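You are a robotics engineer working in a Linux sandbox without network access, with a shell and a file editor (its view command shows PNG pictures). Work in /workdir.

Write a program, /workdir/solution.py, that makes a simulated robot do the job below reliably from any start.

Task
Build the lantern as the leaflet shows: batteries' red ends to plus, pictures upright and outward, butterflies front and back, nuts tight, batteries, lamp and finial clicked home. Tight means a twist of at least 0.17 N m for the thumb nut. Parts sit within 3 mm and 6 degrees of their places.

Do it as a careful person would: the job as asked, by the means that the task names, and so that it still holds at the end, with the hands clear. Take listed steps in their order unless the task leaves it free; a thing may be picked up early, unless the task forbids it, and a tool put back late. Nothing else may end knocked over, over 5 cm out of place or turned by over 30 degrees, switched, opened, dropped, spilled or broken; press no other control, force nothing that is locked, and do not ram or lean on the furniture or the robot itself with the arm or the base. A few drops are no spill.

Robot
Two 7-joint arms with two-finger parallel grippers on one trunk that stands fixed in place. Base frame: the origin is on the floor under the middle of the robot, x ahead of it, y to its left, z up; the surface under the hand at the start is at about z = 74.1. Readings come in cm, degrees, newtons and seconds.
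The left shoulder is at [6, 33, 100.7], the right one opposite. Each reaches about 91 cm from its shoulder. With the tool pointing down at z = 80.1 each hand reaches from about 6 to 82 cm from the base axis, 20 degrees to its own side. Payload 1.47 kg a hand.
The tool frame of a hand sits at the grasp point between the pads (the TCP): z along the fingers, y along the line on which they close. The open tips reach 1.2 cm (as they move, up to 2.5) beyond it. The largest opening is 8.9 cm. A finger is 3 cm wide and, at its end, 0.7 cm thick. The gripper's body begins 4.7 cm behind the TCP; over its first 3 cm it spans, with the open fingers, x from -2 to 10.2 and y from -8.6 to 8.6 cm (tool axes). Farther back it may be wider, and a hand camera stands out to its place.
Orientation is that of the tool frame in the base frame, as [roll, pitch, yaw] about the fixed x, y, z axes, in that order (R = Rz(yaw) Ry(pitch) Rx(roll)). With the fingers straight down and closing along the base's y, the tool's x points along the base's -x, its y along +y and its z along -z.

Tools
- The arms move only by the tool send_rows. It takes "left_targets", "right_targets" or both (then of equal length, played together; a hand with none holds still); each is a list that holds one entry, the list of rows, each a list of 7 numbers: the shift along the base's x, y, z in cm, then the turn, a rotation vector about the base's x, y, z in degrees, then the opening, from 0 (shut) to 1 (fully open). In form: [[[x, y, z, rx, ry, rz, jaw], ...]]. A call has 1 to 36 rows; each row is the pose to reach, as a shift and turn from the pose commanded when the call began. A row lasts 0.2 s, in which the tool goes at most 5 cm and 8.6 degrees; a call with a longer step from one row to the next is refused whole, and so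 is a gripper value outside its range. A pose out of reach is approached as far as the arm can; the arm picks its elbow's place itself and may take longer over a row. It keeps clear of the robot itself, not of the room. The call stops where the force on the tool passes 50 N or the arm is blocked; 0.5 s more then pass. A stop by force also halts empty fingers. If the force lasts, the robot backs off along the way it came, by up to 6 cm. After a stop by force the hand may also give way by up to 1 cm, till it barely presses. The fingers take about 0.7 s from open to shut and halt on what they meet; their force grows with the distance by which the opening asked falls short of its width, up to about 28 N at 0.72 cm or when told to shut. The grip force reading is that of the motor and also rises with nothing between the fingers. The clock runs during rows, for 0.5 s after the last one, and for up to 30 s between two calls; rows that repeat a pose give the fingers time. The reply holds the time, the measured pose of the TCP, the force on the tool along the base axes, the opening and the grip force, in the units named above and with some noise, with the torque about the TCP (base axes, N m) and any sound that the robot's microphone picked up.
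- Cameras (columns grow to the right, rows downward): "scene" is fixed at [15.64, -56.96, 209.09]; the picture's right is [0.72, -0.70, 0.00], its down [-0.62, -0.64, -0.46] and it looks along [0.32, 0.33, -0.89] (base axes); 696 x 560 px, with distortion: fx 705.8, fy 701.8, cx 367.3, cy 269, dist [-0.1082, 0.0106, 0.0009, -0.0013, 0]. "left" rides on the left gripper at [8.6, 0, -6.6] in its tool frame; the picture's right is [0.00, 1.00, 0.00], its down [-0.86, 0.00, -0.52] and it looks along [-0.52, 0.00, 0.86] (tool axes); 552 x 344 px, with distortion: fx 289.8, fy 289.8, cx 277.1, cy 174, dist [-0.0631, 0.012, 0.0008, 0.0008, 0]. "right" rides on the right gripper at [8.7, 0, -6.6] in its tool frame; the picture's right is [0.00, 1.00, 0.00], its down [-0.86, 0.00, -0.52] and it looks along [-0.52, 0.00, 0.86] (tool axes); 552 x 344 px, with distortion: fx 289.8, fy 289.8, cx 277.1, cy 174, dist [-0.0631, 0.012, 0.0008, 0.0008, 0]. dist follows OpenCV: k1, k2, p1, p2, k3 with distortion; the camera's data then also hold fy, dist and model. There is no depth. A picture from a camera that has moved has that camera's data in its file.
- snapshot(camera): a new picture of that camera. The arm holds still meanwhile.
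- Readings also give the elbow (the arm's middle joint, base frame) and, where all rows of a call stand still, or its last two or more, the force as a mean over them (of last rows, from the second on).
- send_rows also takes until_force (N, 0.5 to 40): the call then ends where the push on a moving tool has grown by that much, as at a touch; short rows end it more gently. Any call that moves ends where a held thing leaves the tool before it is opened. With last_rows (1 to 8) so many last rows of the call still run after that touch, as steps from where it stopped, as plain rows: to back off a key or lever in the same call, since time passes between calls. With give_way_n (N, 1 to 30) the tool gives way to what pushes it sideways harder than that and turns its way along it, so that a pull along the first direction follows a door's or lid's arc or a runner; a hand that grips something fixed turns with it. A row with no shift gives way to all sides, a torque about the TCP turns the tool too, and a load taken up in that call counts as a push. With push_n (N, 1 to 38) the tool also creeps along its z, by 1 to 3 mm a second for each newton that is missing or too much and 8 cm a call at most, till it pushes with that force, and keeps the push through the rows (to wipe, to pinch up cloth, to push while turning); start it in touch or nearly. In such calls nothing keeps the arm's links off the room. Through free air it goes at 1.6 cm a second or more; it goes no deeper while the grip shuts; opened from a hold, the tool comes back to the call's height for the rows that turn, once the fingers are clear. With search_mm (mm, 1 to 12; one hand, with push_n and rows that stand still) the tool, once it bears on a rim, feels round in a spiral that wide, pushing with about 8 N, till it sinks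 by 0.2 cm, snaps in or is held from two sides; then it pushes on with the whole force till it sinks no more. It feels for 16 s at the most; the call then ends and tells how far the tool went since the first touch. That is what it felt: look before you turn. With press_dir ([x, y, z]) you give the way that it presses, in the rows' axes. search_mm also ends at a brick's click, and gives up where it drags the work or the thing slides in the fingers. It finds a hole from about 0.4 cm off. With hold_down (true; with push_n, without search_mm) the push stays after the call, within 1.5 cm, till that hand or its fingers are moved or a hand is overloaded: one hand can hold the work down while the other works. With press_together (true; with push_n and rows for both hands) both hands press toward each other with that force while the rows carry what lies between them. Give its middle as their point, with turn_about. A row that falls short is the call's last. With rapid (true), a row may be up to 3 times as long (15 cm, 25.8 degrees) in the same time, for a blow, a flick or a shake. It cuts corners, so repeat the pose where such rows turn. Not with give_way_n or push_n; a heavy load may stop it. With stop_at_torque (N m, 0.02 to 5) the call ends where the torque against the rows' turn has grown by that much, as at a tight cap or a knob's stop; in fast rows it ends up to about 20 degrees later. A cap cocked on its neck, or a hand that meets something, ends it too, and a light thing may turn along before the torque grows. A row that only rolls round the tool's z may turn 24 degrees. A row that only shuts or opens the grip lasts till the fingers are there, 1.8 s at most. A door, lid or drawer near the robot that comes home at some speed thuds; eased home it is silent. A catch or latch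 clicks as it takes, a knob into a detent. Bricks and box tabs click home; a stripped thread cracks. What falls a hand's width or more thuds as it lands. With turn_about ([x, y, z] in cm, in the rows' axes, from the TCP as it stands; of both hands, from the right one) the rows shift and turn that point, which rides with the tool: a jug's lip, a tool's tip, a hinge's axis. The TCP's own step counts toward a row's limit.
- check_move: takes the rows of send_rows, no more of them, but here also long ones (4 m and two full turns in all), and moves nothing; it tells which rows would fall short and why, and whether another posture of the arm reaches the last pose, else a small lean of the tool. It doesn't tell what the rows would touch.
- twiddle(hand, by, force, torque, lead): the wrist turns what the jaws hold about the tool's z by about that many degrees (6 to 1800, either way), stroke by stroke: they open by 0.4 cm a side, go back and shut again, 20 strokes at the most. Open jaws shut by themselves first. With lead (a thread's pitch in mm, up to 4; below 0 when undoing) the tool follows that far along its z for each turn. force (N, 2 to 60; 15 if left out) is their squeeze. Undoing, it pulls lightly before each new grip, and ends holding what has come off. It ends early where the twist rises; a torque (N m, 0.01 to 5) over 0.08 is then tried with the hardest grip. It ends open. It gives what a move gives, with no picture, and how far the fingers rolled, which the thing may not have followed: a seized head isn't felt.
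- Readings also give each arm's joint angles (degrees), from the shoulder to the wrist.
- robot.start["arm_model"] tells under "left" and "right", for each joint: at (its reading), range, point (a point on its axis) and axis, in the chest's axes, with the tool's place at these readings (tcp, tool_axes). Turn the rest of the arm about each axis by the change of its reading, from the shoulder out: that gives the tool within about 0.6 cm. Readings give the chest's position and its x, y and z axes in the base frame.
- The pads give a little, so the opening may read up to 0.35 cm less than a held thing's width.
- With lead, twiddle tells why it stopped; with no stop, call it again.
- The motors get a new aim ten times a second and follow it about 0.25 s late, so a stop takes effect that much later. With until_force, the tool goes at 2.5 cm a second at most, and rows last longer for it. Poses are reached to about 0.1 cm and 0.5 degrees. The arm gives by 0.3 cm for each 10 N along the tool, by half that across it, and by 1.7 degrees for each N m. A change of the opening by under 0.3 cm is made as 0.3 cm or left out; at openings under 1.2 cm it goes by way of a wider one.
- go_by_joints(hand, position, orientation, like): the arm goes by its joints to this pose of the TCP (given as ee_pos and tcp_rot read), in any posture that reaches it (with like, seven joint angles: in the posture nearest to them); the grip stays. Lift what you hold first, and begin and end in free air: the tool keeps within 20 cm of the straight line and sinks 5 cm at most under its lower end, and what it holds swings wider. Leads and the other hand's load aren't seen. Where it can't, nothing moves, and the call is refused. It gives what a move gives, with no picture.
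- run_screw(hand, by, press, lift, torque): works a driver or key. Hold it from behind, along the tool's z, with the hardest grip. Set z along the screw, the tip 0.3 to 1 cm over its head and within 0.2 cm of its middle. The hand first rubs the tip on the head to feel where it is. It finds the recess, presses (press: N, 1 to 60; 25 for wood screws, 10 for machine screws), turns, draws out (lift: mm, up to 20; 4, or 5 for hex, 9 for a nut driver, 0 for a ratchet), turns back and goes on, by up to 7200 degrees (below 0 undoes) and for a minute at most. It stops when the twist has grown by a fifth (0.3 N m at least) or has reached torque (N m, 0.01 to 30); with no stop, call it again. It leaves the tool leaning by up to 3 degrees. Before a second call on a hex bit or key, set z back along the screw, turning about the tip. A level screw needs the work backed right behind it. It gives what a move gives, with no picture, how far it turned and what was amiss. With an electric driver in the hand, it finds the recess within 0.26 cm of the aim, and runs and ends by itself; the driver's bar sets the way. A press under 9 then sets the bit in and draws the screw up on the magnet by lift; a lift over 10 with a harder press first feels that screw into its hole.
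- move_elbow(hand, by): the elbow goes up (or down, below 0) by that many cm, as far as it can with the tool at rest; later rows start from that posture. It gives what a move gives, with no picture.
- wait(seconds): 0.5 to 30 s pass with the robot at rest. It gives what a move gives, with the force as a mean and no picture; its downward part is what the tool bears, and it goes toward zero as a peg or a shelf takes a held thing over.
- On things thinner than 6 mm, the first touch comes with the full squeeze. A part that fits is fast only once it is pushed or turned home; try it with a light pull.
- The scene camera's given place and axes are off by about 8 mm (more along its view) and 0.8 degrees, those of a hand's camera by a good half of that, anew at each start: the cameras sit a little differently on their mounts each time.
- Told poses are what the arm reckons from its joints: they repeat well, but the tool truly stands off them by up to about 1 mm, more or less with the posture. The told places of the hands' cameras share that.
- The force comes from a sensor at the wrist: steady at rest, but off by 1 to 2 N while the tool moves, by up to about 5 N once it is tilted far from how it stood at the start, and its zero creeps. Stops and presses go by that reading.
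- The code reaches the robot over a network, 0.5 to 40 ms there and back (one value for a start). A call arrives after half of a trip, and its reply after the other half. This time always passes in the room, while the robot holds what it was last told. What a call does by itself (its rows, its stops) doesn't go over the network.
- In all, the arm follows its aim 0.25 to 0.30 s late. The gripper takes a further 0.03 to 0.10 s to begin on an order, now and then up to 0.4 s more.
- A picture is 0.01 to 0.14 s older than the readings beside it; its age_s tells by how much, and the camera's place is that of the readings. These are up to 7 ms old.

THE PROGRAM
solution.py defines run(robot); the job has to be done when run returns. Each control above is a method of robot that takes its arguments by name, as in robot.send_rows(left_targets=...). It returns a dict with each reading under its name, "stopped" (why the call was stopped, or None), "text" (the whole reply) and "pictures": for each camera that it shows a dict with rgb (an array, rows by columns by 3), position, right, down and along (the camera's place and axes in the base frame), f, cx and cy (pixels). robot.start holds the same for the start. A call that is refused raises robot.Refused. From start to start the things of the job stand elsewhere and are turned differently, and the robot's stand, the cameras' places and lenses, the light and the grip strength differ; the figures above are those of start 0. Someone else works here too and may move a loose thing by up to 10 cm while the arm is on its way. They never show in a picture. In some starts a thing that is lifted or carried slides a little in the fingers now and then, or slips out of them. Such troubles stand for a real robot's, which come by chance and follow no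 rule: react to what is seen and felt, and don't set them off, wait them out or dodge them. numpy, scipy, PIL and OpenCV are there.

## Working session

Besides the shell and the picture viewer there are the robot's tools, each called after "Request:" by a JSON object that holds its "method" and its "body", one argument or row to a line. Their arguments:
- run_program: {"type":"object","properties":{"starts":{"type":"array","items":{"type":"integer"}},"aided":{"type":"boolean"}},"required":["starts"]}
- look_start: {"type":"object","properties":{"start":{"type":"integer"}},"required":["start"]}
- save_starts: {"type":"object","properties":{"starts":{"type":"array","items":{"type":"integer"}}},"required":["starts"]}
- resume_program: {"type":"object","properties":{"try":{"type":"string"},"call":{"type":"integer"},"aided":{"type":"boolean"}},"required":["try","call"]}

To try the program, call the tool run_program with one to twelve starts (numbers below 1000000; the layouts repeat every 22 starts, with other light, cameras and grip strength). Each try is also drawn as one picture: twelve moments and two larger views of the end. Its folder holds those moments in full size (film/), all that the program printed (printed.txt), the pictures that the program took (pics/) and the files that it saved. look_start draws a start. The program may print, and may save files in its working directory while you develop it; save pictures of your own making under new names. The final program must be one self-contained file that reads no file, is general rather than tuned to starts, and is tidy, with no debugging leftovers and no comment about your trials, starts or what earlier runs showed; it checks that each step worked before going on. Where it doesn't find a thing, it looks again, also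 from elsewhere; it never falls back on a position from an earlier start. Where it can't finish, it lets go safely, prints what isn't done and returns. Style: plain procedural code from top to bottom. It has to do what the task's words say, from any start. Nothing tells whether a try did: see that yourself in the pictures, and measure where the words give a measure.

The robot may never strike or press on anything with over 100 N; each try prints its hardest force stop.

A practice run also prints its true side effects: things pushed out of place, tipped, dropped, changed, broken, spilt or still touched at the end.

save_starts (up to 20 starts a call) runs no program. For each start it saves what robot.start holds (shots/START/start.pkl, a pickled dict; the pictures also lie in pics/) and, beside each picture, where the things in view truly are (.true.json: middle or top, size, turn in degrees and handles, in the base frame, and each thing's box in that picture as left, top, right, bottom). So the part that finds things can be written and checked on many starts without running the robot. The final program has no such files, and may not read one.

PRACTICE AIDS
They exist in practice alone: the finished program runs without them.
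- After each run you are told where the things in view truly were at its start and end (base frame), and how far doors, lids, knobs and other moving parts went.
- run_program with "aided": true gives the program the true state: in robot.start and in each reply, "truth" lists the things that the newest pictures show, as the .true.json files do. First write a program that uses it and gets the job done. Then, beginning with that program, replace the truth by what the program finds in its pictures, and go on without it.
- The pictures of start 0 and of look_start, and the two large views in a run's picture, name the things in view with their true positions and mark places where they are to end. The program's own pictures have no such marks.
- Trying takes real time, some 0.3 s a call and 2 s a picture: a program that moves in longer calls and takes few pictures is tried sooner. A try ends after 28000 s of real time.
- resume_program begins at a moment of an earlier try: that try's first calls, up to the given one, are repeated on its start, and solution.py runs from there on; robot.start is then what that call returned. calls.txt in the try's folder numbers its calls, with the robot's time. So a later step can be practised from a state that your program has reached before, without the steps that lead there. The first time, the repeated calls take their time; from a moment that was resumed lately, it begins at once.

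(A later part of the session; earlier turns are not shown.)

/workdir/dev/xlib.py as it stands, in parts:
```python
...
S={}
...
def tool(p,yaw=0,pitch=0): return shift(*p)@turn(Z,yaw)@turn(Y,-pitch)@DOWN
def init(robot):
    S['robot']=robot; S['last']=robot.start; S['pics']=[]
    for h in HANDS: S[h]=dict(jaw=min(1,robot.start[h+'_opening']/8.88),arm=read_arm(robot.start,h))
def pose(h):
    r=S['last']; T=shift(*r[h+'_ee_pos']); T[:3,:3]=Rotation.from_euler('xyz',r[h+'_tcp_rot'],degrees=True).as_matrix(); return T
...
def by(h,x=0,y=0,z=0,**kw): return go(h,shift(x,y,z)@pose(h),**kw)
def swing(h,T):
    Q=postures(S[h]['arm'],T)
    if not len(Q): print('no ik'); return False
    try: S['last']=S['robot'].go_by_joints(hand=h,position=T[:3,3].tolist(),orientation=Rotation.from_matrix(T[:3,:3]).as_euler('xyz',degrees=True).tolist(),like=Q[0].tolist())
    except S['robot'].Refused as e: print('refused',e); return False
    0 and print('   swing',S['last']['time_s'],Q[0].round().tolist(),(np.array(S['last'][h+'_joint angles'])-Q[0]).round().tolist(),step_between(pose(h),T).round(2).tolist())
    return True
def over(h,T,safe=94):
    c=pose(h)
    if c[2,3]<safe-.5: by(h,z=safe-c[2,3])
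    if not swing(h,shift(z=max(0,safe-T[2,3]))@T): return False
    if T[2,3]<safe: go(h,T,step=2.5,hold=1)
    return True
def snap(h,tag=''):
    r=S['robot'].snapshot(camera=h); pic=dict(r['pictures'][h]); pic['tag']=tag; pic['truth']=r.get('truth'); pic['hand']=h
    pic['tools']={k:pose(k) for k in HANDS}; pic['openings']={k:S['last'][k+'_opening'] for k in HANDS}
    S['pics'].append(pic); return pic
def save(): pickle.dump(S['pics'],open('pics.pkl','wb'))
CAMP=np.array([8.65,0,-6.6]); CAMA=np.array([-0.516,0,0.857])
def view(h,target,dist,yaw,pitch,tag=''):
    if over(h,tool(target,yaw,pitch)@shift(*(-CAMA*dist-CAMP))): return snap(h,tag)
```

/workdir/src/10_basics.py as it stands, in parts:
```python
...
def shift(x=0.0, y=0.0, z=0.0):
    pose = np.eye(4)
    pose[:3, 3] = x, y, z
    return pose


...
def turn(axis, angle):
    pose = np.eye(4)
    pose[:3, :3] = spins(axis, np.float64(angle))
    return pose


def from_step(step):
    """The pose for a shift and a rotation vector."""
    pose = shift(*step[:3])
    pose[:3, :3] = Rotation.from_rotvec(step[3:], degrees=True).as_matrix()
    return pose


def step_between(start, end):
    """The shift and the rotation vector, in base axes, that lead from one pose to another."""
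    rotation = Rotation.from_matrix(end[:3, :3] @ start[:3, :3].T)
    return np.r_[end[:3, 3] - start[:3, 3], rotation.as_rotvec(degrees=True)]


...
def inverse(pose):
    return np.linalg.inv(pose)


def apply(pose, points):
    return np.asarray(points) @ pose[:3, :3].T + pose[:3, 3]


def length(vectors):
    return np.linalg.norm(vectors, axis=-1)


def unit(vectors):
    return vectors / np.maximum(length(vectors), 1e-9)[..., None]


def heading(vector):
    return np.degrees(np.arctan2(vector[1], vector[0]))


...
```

View /workdir/view/s.png

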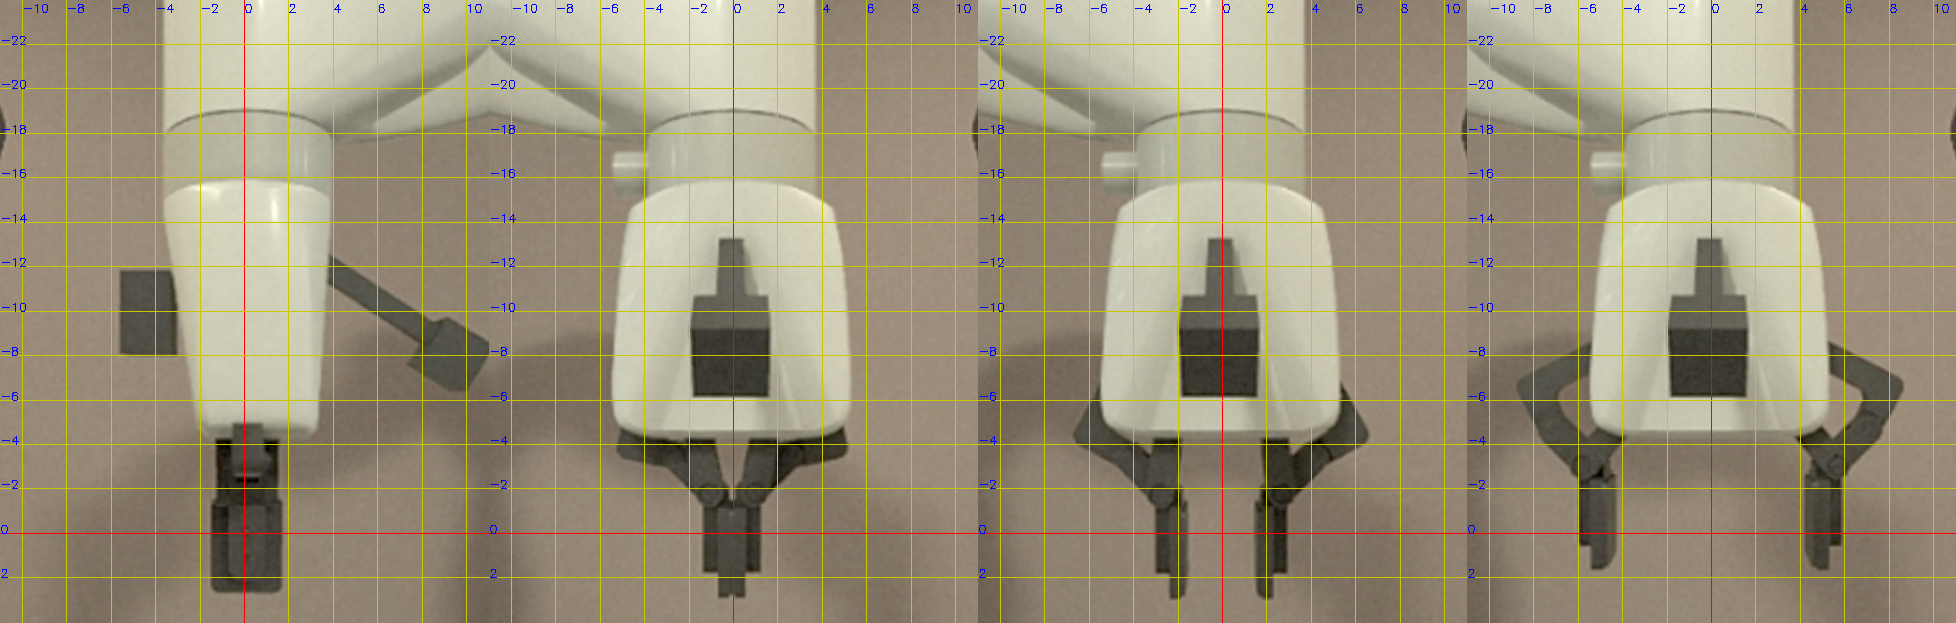

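```bash
cd /workdir
python3 -c "
import pickle
exec(open('src/10_basics.py').read())
np.set_printoptions(precision=3,suppress=True,linewidth=200)
P=pickle.load(open('runs/008_start0/pics.pkl','rb'))
M=shift(8.6,0,-6.6)@turn(Y,-31)@turn(Z,90)
for p in P[:12]+P[24:]:
    C=shift(*p['position']);C[:3,:3]=np.array([p['right'],p['down'],p['along']]).T
    print(p['hand'],p['tag'],step_between(M,inverse(p['tools'][p['hand']])@C),p['position'],Rotation.from_matrix(C[:3,:3]).as_rotvec(degrees=True),p['age_s'])
"
```

```text
left hand side [ 0.144  0.053  0.076  0.016 -0.08   0.003] [ 42.06  16.   110.86] [90.12  -0.009 -0.261] 0.122
left side shut [ 0.144  0.047  0.076  0.033 -0.068  0.013] [ 42.07  16.   110.86] [90.132 -0.077 -0.248] 0.129
left front shut [ 0.144  0.047  0.076  0.033 -0.068  0.013] [ 42.07  16.   110.86] [90.132 -0.077 -0.248] 0.128
left front 0.2 [ 0.144  0.047  0.076  0.033 -0.068  0.013] [ 42.07  16.   110.86] [90.132 -0.077 -0.248] 0.103
left front 0.35 [ 0.144  0.047  0.076  0.033 -0.068  0.013] [ 42.07  16.   110.86] [90.132 -0.077 -0.248] 0.121
left front 0.6 [ 0.144  0.047  0.076  0.033 -0.068  0.013] [ 42.07  16.   110.86] [90.132 -0.077 -0.248] 0.096
left front 1 [ 0.144  0.047  0.076  0.033 -0.068  0.013] [ 42.07  16.   110.86] [90.132 -0.077 -0.248] 0.127
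left base [ 0.195  0.075  0.054 -0.038 -0.109  0.062] [ 34.93 -10.27 102.51] [129.501 112.257  11.148] 0.11
left base [ 0.197  0.053  0.04   0.069 -0.106  0.063] [42.45  7.58 95.92] [133.62   -9.429  -3.949] 0.121
left base [ 0.183  0.062  0.04   0.053 -0.178  0.113] [ 52.16 -12.78  98.5 ] [ 102.605 -117.971  -33.062] 0.118
left base [ 0.182  0.04   0.035 -0.007 -0.175  0.095] [ 38.05 -23.39  98.5 ] [ 11.892 171.093  47.913] 0.121
left post [ 0.171  0.03   0.045 -0.085 -0.099  0.067] [44.18 11.71 97.65] [121.471 121.477  11.863] 0.118
right rack [ 0.006 -0.002 -0.002 -0.044 -0.091  0.09 ] [ 56.1  -13.05  91.58] [ 93.744 108.053  45.938] 0.103
right rack [ 0.02  -0.015 -0.032 -0.062 -0.136  0.126] [ 66.84 -28.2   91.62] [ 27.638 156.505  66.329] 0.093
right pushed [ 0.022 -0.008 -0.027 -0.062 -0.218  0.083] [ 70.05 -23.78  86.32] [-13.258 170.321  48.572] 0.095
right base held [ 0.003  0.008 -0.02   0.024 -0.109  0.069] [41.01 -2.59 84.86] [148.779 -10.542  -3.227] 0.098
```

```bash
cd /workdir; cat > src/20_shapes.py <<'E'

# ---------------------------------------------------------------- shapes
# A shape is a dict of lists: convex "solids" (rows of plane normal and offset) that hide what lies behind them,
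# "edges" (rows of point and tangent) and "cones" (whose outline depends on the view) that are matched to pictures,
# and a "cloud" of surface points that the hands keep clear of.

def join(*shapes):
    return {key: [item for shape in shapes for item in shape.get(key, [])] for key in ("solids", "edges", "cones", "cloud")}


def line(start, end):
    start, end = np.array(start, float), np.array(end, float)
    count = int(np.clip(length(end - start) / 0.22, 1, 28))
    points = start + np.outer((np.arange(count) + 0.5) / count, end - start)
    return {"edges": [np.c_[points, np.tile(unit(end - start), (count, 1))]]}


def outline(corners, z):
    return join(*[line([*a, z], [*b, z]) for a, b in zip(corners, np.roll(corners, -1, axis=0))])


def rectangle(x0, x1, y0, y1):
    return np.array([[x0, y0], [x1, y0], [x1, y1], [x0, y1]], float)


def circle(count):
    angles = np.arange(count) * 2 * np.pi / count
    return np.c_[np.cos(angles), np.sin(angles), np.zeros(count)]


def ring(radius, z, x=0.0, y=0.0):
    out = circle(int(np.clip(radius * 36, 16, 72)))
    return {"edges": [np.c_[out * radius + [x, y, z], np.cross(Z, out)]]}


def block(x0, x1, y0, y1, z0, z1, corners=None):
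    """A box; with corners, its edges follow that cross-section."""
    corners = rectangle(x0, x1, y0, y1) if corners is None else corners
    ticks = [np.linspace(a, b, min(int((b - a) / 0.6) + 2, 24)) for a, b in ((x0, x1), (y0, y1), (z0, z1))]
    body = {"solids": [np.c_[np.r_[np.eye(3), -np.eye(3)], [x1, y1, z1, -x0, -y0, -z0]]],
            "cloud": [np.stack(np.meshgrid(*ticks), -1).reshape(-1, 3)]}
    return join(body, outline(corners, z0), outline(corners, z1), *[line([*c, z0], [*c, z1]) for c in corners])


def lathe(profile, x=0.0, y=0.0, rings=None):
    """A round body from (radius, z) pairs; rings lists the pairs that show as an edge."""
    out = circle(16)
    pieces = [ring(*profile[i], x, y) for i in (range(len(profile)) if rings is None else rings)]
    for (r0, z0), (r1, z1) in zip(profile, profile[1:]):
        if z1 > z0:
            slope = (r1 - r0) / (z1 - z0)
            sides = np.c_[out - slope * Z, out @ [x, y, 0] + 0.98 * r0 - slope * z0] / np.hypot(1, slope)
            levels = np.linspace(z0, z1, int(np.hypot(z1 - z0, r1 - r0) / 0.6) + 2)
            pieces.append({"solids": [np.r_[sides, [[0, 0, 1, z1], [0, 0, -1, -z0]]]],
                           "cones": [(x, y, z0, z1, r0, slope)],
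                           "cloud": [out[::1 if r0 > 1 else 2] * (r0 + slope * (z - z0)) + [x, y, z] for z in levels]})
    return join(*pieces)


def edges_seen_from(shape, eye):
    """The edges of a shape, with the outlines that its round parts show to an eye."""
    edges = list(shape["edges"])
    for x, y, z0, z1, r0, slope in shape["cones"]:
        away = eye[:2] - [x, y]
        cosine = (r0 + slope * (eye[2] - z0)) / max(length(away), 1e-6)
        if abs(cosine) < 0.97:
            for angle in np.arctan2(away[1], away[0]) + np.array([1, -1]) * np.arccos(cosine):
                out = np.array([np.cos(angle), np.sin(angle), 0])
                edges += line(out * r0 + [x, y, z0], out * (r0 + slope * (z1 - z0)) + [x, y, z1])["edges"]
    return np.concatenate(edges)


def hidden_by(shape, points, eye, margin):
    """Which points the shape's solids, grown by margin, hide from an eye."""
    hidden = np.zeros(len(points), bool)
    for planes in shape["solids"]:
        room = planes[:, 3] + margin - points @ planes[:, :3].T
        rate = (eye - points) @ planes[:, :3].T
        crossing = room / np.where(np.abs(rate) < 1e-9, 1e-9, rate)
        enters = np.where(rate <= -1e-9, crossing, 0).max(axis=1)
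        leaves = np.where(rate > -1e-9, crossing, 1).min(axis=1)
        hidden |= enters < leaves
    return hidden

E
cat > dev/vis0.py <<'E'
import pickle,time,sys
exec(open('/workdir/src/10_basics.py').read());exec(open('/workdir/src/20_shapes.py').read())
np.set_printoptions(precision=3,suppress=True,linewidth=200)
from scipy.optimize import least_squares
CAL={'left':np.eye(4),'right':np.eye(4)}
def mkview(p):
    C=shift(*p['position']);C[:3,:3]=Rotation.from_matrix(np.array([p['right'],p['down'],p['along']]).T).as_matrix()
    h=p.get('hand','right')
    if 'tools' in p: T=p['tools'][h]; o=p['openings'][h]
    else: T=shift(*p['tcp'][0]);T[:3,:3]=p['tcp'][1]; o=p.get('opening',8.88)
    return dict(image=p['rgb'].astype('f4'),told=C,hand=h,tool=T,opening=o,lens=(p['f'],p['fy'],p['cx'],p['cy'],*p['dist'][:4]),tag=p['tag'])
def camera(v): return v['told']@CAL[v['hand']]
def pixels(v,pts,cam=None):
    fx,fy,cx,cy,k1,k2,p1,p2=v['lens']
    c=apply(inverse(camera(v) if cam is None else cam),pts); d=np.maximum(c[...,2],.1); x=c[...,0]/d;y=c[...,1]/d;r2=np.minimum(x*x+y*y,3);g=1+k1*r2+k2*r2*r2
    return np.stack([fx*(x*g+2*p1*x*y+p2*(r2+2*x*x))+cx,fy*(y*g+p1*(r2+2*y*y)+2*p2*x*y)+cy],-1)
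def ray(v,uv):
    fx,fy,cx,cy,*d=v['lens'];n=cv2.undistortPoints(np.array(uv,float).reshape(-1,1,2),np.array([[fx,0,cx],[0,fy,cy],[0,0,1]]),np.array(d)).reshape(-1,2)
    return np.c_[n,np.ones(len(n))]@camera(v)[:3,:3].T
def sample(img,uv): return cv2.remap(img,uv[...,0].astype('f4'),uv[...,1].astype('f4'),cv2.INTER_CUBIC,borderMode=cv2.BORDER_REPLICATE)
def tipz(w): return -3+np.sqrt(5.5**2-(w/2-.9)**2)
def fingers(w):
    t=tipz(w);return join(*[block(-1.55,1.55,*sorted([s*w/2,s*(w/2+.65)]),t-4,t) for s in(1,-1)],*[block(-1.3,1.3,*sorted([s*(w/2+.2),s*(w/2+1.35)]),t-4,t-1) for s in(1,-1)],*[block(-1.4,1.4,*sorted([s*(w/2-.2),s*(w/2+3.5)]),t-8,t-3.6) for s in(1,-1)])
def visible(v,shape,pose,occ=True):
    eye=apply(inverse(pose),camera(v)[:3,3]);E=edges_seen_from(shape,eye)
    ok=~hidden_by(shape,E[:,:3],eye,-.03);W=apply(pose,E[:,:3]);uv=pixels(v,W)
    ok&=(uv>4).all(1)&(uv<[547,339]).all(1)
    if occ: iT=inverse(v['tool']);ok&=~hidden_by(fingers(v['opening']),apply(iT,W),apply(iT,camera(v)[:3,3]),.25)
    return W[ok],E[ok,3:]@pose[:3,:3].T
def match(v,shape,pose,R,occ=True):
    W,Tn=visible(v,shape,pose,occ)
    if len(W)==0: return np.zeros((0,2)),np.zeros((0,2)),np.zeros(0)
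    uv=pixels(v,W);t=unit(pixels(v,W+.02*Tn)-uv);n=t[:,::-1]*[1,-1]
    o=np.arange(-R-1,R+1.01,.25)
    pr=sum(sample(v['image'],uv[:,None]+n[:,None]*o[:,None]+k*t[:,None]) for k in(-1,0,1))/3
    g=length(pr[:,6:]-pr[:,:-6]);o=o[3:-3]
    pk=(g[:,1:-1]>=g[:,2:])&(g[:,1:-1]>g[:,:-2]);sc=pk*g[:,1:-1]*np.exp(-.5*(o[1:-1]/(.6*R))**2);k=sc.argmax(1)+1;i=np.arange(len(k))
    a,b,c=g[i,k-1],g[i,k],g[i,k+1];off=o[k]+.25*.5*(a-c)/np.minimum(a-2*b+c,-1e-6);ok=(sc.max(1)>0)&(b>6)
    return (uv+n*off[:,None])[ok],n[ok],(b/(b+15))[ok]
def gfit(model,x0,radii=(6,4,2.5,1.5,1.5),prior=None,occ=True,verbose=True):
    """model(x)-> list of (view,shape,pose); may set CAL. generic numeric fit via nearest-edge distance"""
    from scipy.spatial import cKDTree
    x=np.array(x0,float);xs=x.copy()
    for R in radii:
        M=[match(v,s,p,R,occ) for v,s,p in model(x)]
        def geo(x):
            out=[]
            for v,s,p in model(x):
                E=edges_seen_from(s,apply(inverse(p),camera(v)[:3,3]));W=apply(p,E[:,:3]);uv=pixels(v,W);t=unit(pixels(v,W+.02*E[:,3:]@p[:3,:3].T)-uv);out.append((E[:,:3],uv,t))
            return out
        anchors=[]
        for (v,s,p),(m,n,w) in zip(model(x),M):
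            W,Tn=visible(v,s,p,occ)
            if len(m)==0: anchors.append(None);continue
            uv=pixels(v,W);t=unit(pixels(v,W+.02*Tn)-uv)
            j=cKDTree(np.c_[uv,20*t]).query(np.c_[m,20*(n*[1,-1])[:,::-1]])[1];anchors.append(np.c_[apply(inverse(p),W[j]),t[j]])
        def res(x):
            r=[]
            for (E,uv,t),(m,n,w),a in zip(geo(x),M,anchors):
                if a is None: continue
                j=cKDTree(np.c_[E,t]).query(a)[1];r.append(((m-uv[j])*(t[j][:,::-1]*[1,-1])).sum(1))
            return np.concatenate(r)
        w0=np.concatenate([m[2] for m in M]);r=res(x);J=np.stack([(res(x+1e-4*e)-r)/1e-4 for e in np.eye(len(x))],1);J=np.clip(J,-200,200)
        d=np.zeros(len(x));L=np.diag(1/np.array(prior if prior is not None else np.ones(len(x))*3)**2)
        for sg in np.linspace(R/2,max(R/5,.35),6):
            w=w0/(1+((r+J@d)/sg)**2)**2;H=J.T@(J*w[:,None])+L;d=-np.linalg.solve(H,J.T@(w*r)+L@(x-xs))
        x=x+d
    e=r+J@d
    if verbose: print('n',len(e),'med',np.median(abs(e)).round(3),'inl',(abs(e)<.6).mean().round(2))
    model(x);return x
def draw(items,out='view/s.png',cols=3,size=600,occ=True):
    ims=[]
    for v,s,p in items:
        uv=pixels(v,visible(v,s,p,occ)[0]);c=(uv.min(0)+uv.max(0))/2;r=(uv.max(0)-uv.min(0)).max()/2+10;k=size/2/r
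        im=cv2.warpAffine(v['image'][:,:,::-1],np.array([[k,0,size/2-k*c[0]],[0,k,size/2-k*c[1]]]),(size,size),flags=cv2.INTER_CUBIC)
        im=(255*(im.clip(0,255)/255)**.7).astype('u1')
        for q in (uv-c)*k+size/2: cv2.circle(im,tuple(np.round(q).astype(int).tolist()),1,(0,255,0),-1)
        ims.append(im)
    while len(ims)%cols: ims.append(ims[0]*0)
    cv2.imwrite('/workdir/'+out,np.vstack([np.hstack(ims[i:i+cols]) for i in range(0,len(ims),cols)]))
A=[mkview(p) for p in pickle.load(open('/workdir/runs/005_start0/pics.pkl','rb'))[:46]]
B=[mkview(p) for p in pickle.load(open('/workdir/runs/008_start0/pics.pkl','rb'))]
def P(x,y,z,yaw): return shift(x,y,z)@turn(Z,yaw)
import os
if os.path.exists('/workdir/dev/cal0.pkl'): CAL.update(pickle.load(open('/workdir/dev/cal0.pkl','rb')))
E
cat > dev/g_base.py <<'E'
exec(open('dev/vis0.py').read())
def base(h=1.4,a=4.7,s=1.16,hx=2.9,hy=2.6,hh=1.5,rr=.25,top=12.85,px=1,py=1.4,half=6.8):
    parts=[block(-half,half,-half,half,-h,0),outline(rectangle(-hx,hx,-hy,hy),0)]
    for sx in(1,-1):
        parts.append(block(*sorted([sx*hx,sx*(hx-.25)]),-hy,hy,0,hh))
        for sy in(1,-1):
            parts+=[outline(rectangle(-s,s,-s,s)+[sx*a,sy*a],0),lathe([(rr,0.5),(rr,top-1.4)],sx*a,sy*a,[])]
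    return join(*parts)
V=A[:14]
def m(x):
    CAL['right']=from_step(x[:6]);s=base(*x[10:]);return [(v,s,P(*x[6:10])) for v in V]
x=gfit(m,[0]*6+[39.8,-11,75.5,-8],radii=(8,6,4,2))
print(x)
x=gfit(m,list(x)+[1.4,4.7,1.16,2.9,2.6,1.5,.25],radii=(4,3,2,1.5,1.5));print(x)
draw(m(x)[:1]+m(x)[9:11])
sh=base(*x[10:])
for v in V: print(gfit(lambda y:[(v,sh,P(*y))],x[6:10],radii=(2,1.5),verbose=False)-x[6:10])
def m2(y):
    CAL['left']=from_step(y[:6]);return [(v,sh,P(*y[6:10])) for v in B[7:11]]
print(gfit(m2,[0]*6+list(x[6:10]),radii=(8,6,4,2,1.5)))
pickle.dump(CAL,open('dev/cal0.pkl','wb'))
E
time python3 dev/g_base.py
```

```text
n 9125 med 0.585 inl 0.51
[ -0.072   0.175  -1.103   0.111  -0.63   -0.576  39.72  -11.07   75.97   -7.593]
n 9856 med 0.235 inl 0.82
[ -0.307   0.138  -1.022   0.078  -0.181   0.056  39.714 -11.074  75.958  -7.95    1.567   4.601   1.147   2.849   2.598   1.616   0.27 ]
[ 0.002  0.034  0.085 -0.039]
[ 0.005 -0.017 -0.04   0.022]
[ 0.018 -0.014 -0.03   0.045]
[-0.002  0.016  0.012  0.04 ]
[0.009 0.027 0.021 0.025]
[ 0.004 -0.002  0.004  0.057]
[-0.023  0.019  0.033  0.026]
[ 0.014 -0.009 -0.003 -0.031]
[ 0.001  0.005 -0.013 -0.069]
[-0.006  0.03  -0.018 -0.047]
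[-0.001  0.002 -0.009 -0.022]
[ 0.009 -0.003  0.027 -0.025]
[0.01  0.    0.019 0.061]
[ 0.005 -0.004 -0.044  0.025]
n 2907 med 0.239 inl 0.82
[  0.198   0.225  -0.259   0.067  -0.176   0.252  39.763 -11.019  75.966  -8.254]
real	0m4.543s
user	0m5.008s
sys	0m0.236s
```

View /workdir/view/s.png

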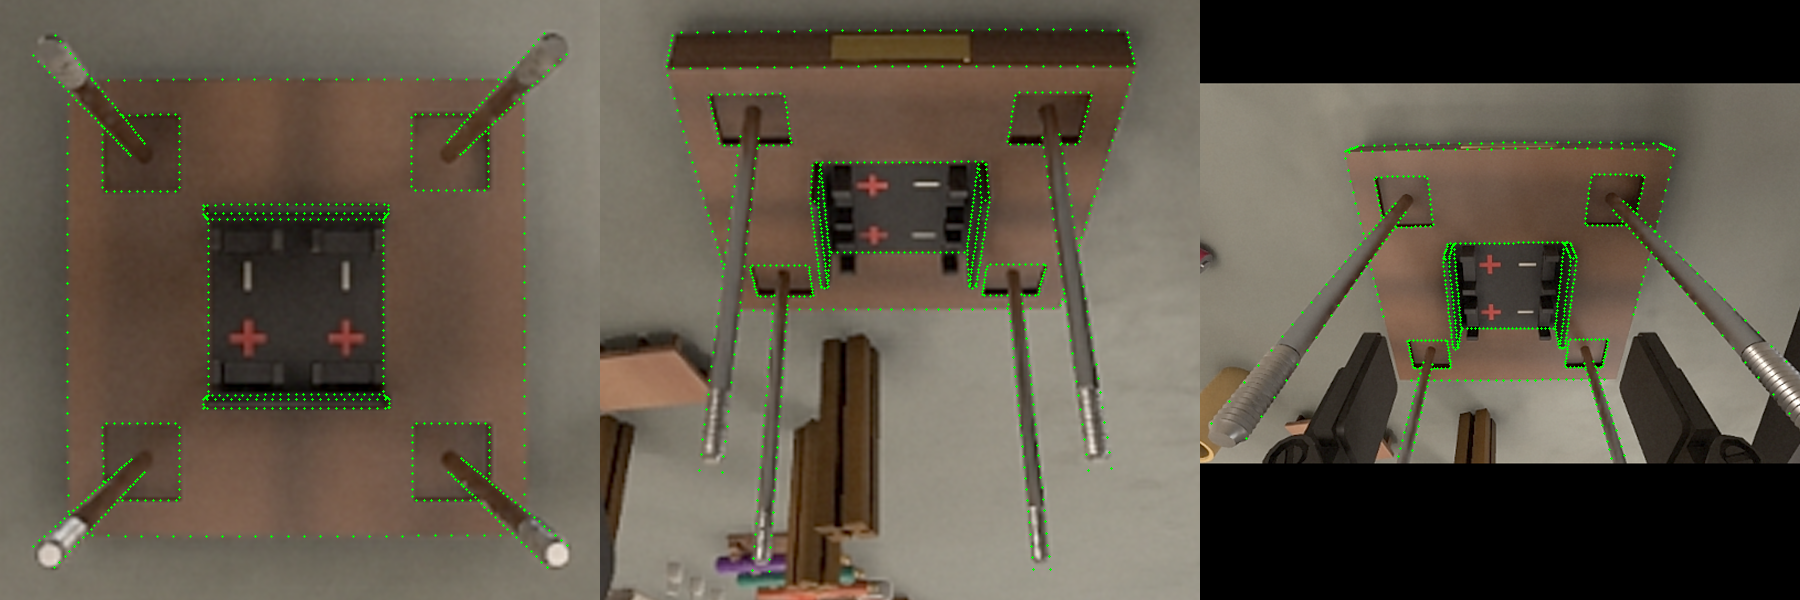

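```bash
cd /workdir; cat > dev/g_parts.py <<'E'
exec(open('dev/vis0.py').read())
TZ=74.13;D=[]
def run(name,f,x0,dims,V,show=(0,1),tilt=None,radii=(8,6,4,3,2,1.5)):
    s=f(*dims);pp=lambda x:P(x[0],x[1],TZ,x[2])@(np.eye(4) if tilt is None else tilt)
    x=gfit(lambda x:[(v,s,pp(x)) for v in V],x0,radii=radii[:3],verbose=False,prior=[1,1,3])
    m=lambda x:[(v,f(*x[3:]),pp(x)) for v in V]
    x=gfit(m,list(x)+dims,radii=radii[1:],prior=[1,1,3]+[.3]*len(dims));print(name,x)
    D.extend([m(x)[i] for i in show]);return x
run('nut',lambda r,z0,z1,rh:join(lathe([(r,z0),(r,z1)]),ring(rh,z1)),[51.4,-29.4,0],[1.13,.4,1.4,.33],A[14:17],(1,))
c=A[17];
def hit(v,uv,z): d=ray(v,uv)[0];e=camera(v)[:3,3];return e+d*(z-e[2])/d[2]
im=c['image'];m=(im[...,0]>1.7*im[...,1])&(im[...,2]>.9*im[...,1])&(im[...,0]>60);m[:,:150]=0;m[:,400:]=0;yy,xx=np.nonzero(m);f0=hit(c,[np.median(xx),np.median(yy)],TZ+2.3)
run('finial',lambda r0,z0,r1,z1,r2,z2,r3,z3,z4:lathe([(r0,0),(r0,z0),(r1,z1),(r2,z2),(r3,z3),(.05,z4)],rings=[0,2,3,4]),[f0[0],f0[1],0],[.8,1.2,1.0,1.6,1.1,2.2,.75,3.0,3.3],A[17:20],(1,2))
run('roof',lambda r0,z0,z1,r1,z2,z3,r2,z4:lathe([(r0,z0),(r0,z1),(r1,z2),(r1,z3),(r2,z3),(r2,z4)]),[58.8,-53.4,0],[3.8,.7,.95,1.4,2.4,4.0,.38,4.9],A[20:23],(0,1))
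run('lamp',lambda a,b,h,r,z,r2,z2:join(block(-a,a,-b,b,0,h),lathe([(r,h),(r,z),(r2,z),(r2,z2)])),[71.3,-40.6,99],[3.15,2.9,2.1,1.2,3.8,.45,4.7],A[23:26],(1,))
run('battery',lambda r,a,b:join(lathe([(r,-a),(r,a)]),ring(r,b)),[58.1,-16,137],[.7,2.45,1.1],A[26:28],(0,),tilt=shift(z=.7)@turn(Y,90))
run('frame',lambda a,h,r,rh,p:join(block(-a,a,-a,a,0,h),ring(r,h),*[ring(rh,h,i*p,j*p) for i in(1,-1) for j in(1,-1)]),[74,-27.2,-81],[6,1,2.9,.35,4.6],A[28:30],(0,))
run('shade',lambda r,h,ri:join(lathe([(r,0),(r,h)]),ring(ri,h)),[60.8,-4.4,0],[1.6,5.2,1.3],A[30:32],(0,))
def post(a,h,g,d,r):
    q=np.array([[a,-a],[a,-g],[d,-g],[d,g],[a,g]]);C=np.concatenate([q@turn(Z,90*k)[:2,:2].T for k in range(4)])
    return join(block(-a,a,-a,a,0,h,C),ring(r,h))
run('post',post,[47.6,11.7,-132],[1.1,9.2,.25,.62,.35],B[11:14],(0,2))
def panel(a,t,h): return block(-a,a,-t,t,0,h)
V=[A[32],A[33],B[24],B[25]]
for c in ([70.5,-13.4],[69,-2.9]):
    m=lambda x:[(v,panel(3.9,x[5],8.7),P(x[0],x[1],x[2],x[3])@turn(X,x[4])@shift(z=-4.35)) for v in V]
    x=gfit(m,[*c,79.1,-82,0,.15],radii=(6,4,3,2,1.5,1.5));print('panel',x)
D.append(m(x)[0])
draw(D,cols=4,size=480)
E
time python3 dev/g_parts.py
```

```text
n 251 med 0.249 inl 0.77
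nut [ 51.381 -29.378   0.011   1.112   0.345   1.339   0.33 ]
n 322 med 0.203 inl 0.91
finial [ 53.013 -40.749   0.009   0.888   1.226   1.167   1.689   1.175   2.51    0.687   3.215   3.3  ]
n 760 med 0.234 inl 0.85
roof [ 58.676 -53.408   0.22    3.806   0.832   0.901   1.493   2.367   3.973   0.293   5.02 ]
n 866 med 0.14 inl 0.91
lamp [ 71.176 -40.626  98.485   3.158   2.9     2.257   1.199   3.898   0.479   4.584]
n 181 med 0.174 inl 0.87
battery [ 58.09  -16.031 136.293   0.661   2.417   1.053]
n 571 med 0.154 inl 0.76
frame [ 73.855 -27.175 -80.749   6.003   0.975   3.144   0.382   4.6  ]
n 354 med 0.172 inl 0.86
shade [60.676 -4.465 -0.     1.598  5.187  1.258]
n 820 med 0.205 inl 0.94
post [  47.565   11.735 -133.609    1.101    9.196    0.193    0.636    0.33 ]
n 822 med 0.27 inl 0.73
panel [ 70.465 -13.465  79.017 -81.939  -1.101   0.017]
n 633 med 0.292 inl 0.75
panel [ 69.074  -2.95   79.034 -81.884   2.516   0.148]
real	0m3.217s
user	0m3.263s
sys	0m0.172s
```

View /workdir/view/s.png

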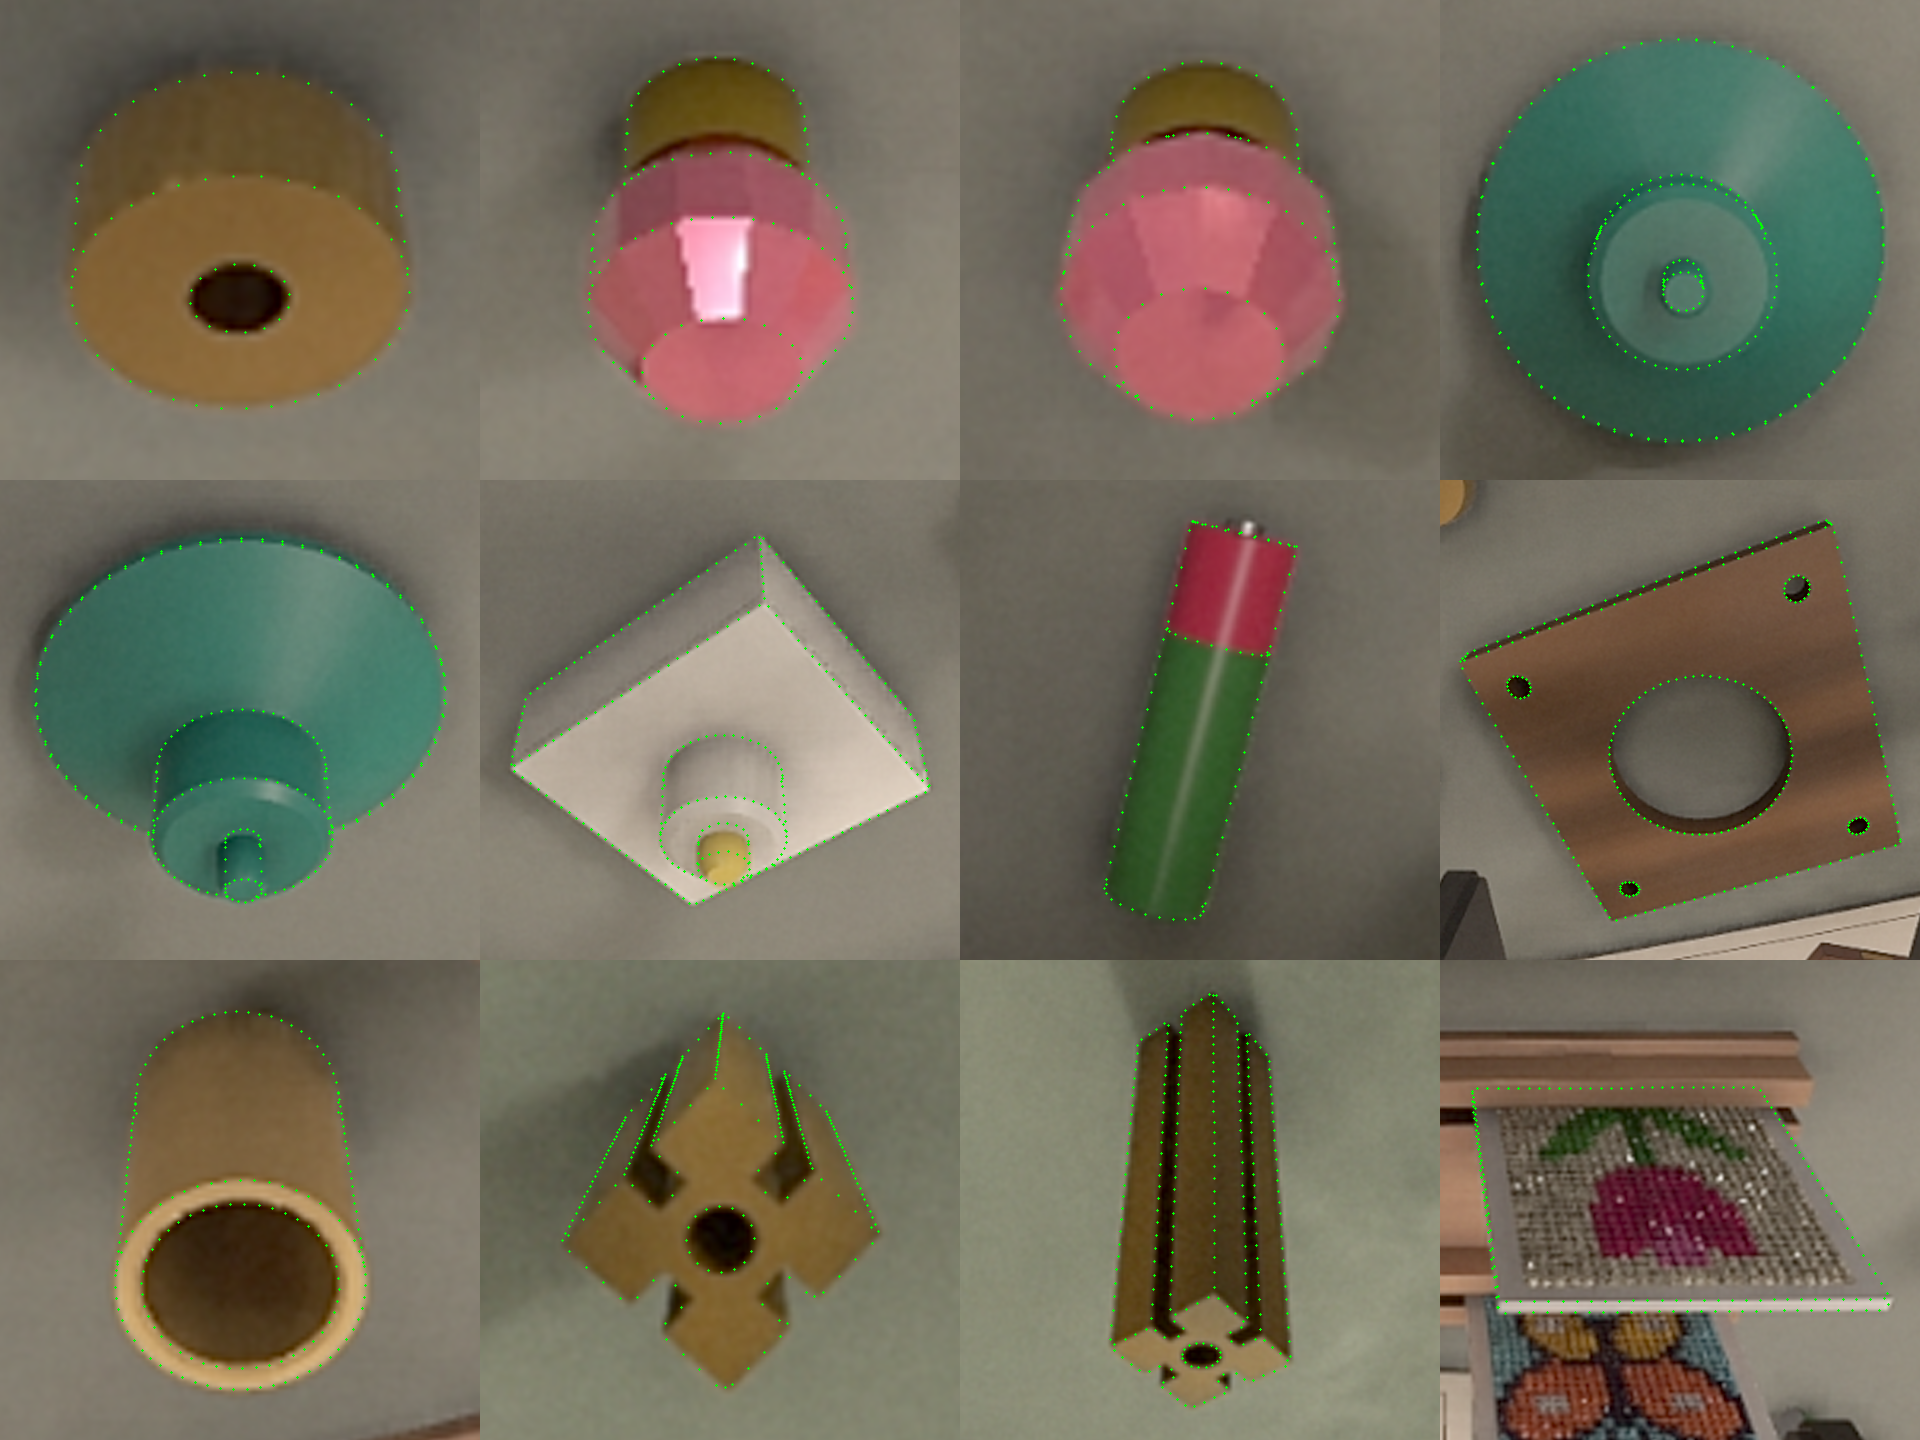

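```bash
cd /workdir
cat src/10_basics.py dev/xlib.py > solution.py; cat >> solution.py <<'E'
def run(robot):
    init(robot)
    try: main()
    finally: save()
def main():
    b=[t for t in S['robot'].start['truth'] if t['name']=='lantern base'][0]['centre']
    swing('left',tool([30,42,108],30))
    for h,s in (('right',1),('left',-1)):
        sh=S[h]['arm']['points'][0]
        for az,r,pitch in ((-5,36,-15),(-5,57,-5),(18,57,-5),(38,57,-5),(42,40,-15),(18,36,-15)):
            a=np.radians(az*s)
            if swing(h,tool([sh[0]+r*np.cos(a),sh[1]+r*np.sin(a),104.5],s*(az-20),pitch)): snap(h,'survey')
        az=heading(np.array(b)-sh)
        for k,p in ((30,10),(120,0),(210,-10),(300,0)):
            T=tool([b[0],b[1],b[2]-3],az-s*k,p)@shift(*(-CAMA*26-CAMP))
            if over(h,T): snap(h,'cal')
        by(h,z=8); swing(h,tool([30,-s*42,108],-s*30))
E
```

```text
(no output)
```

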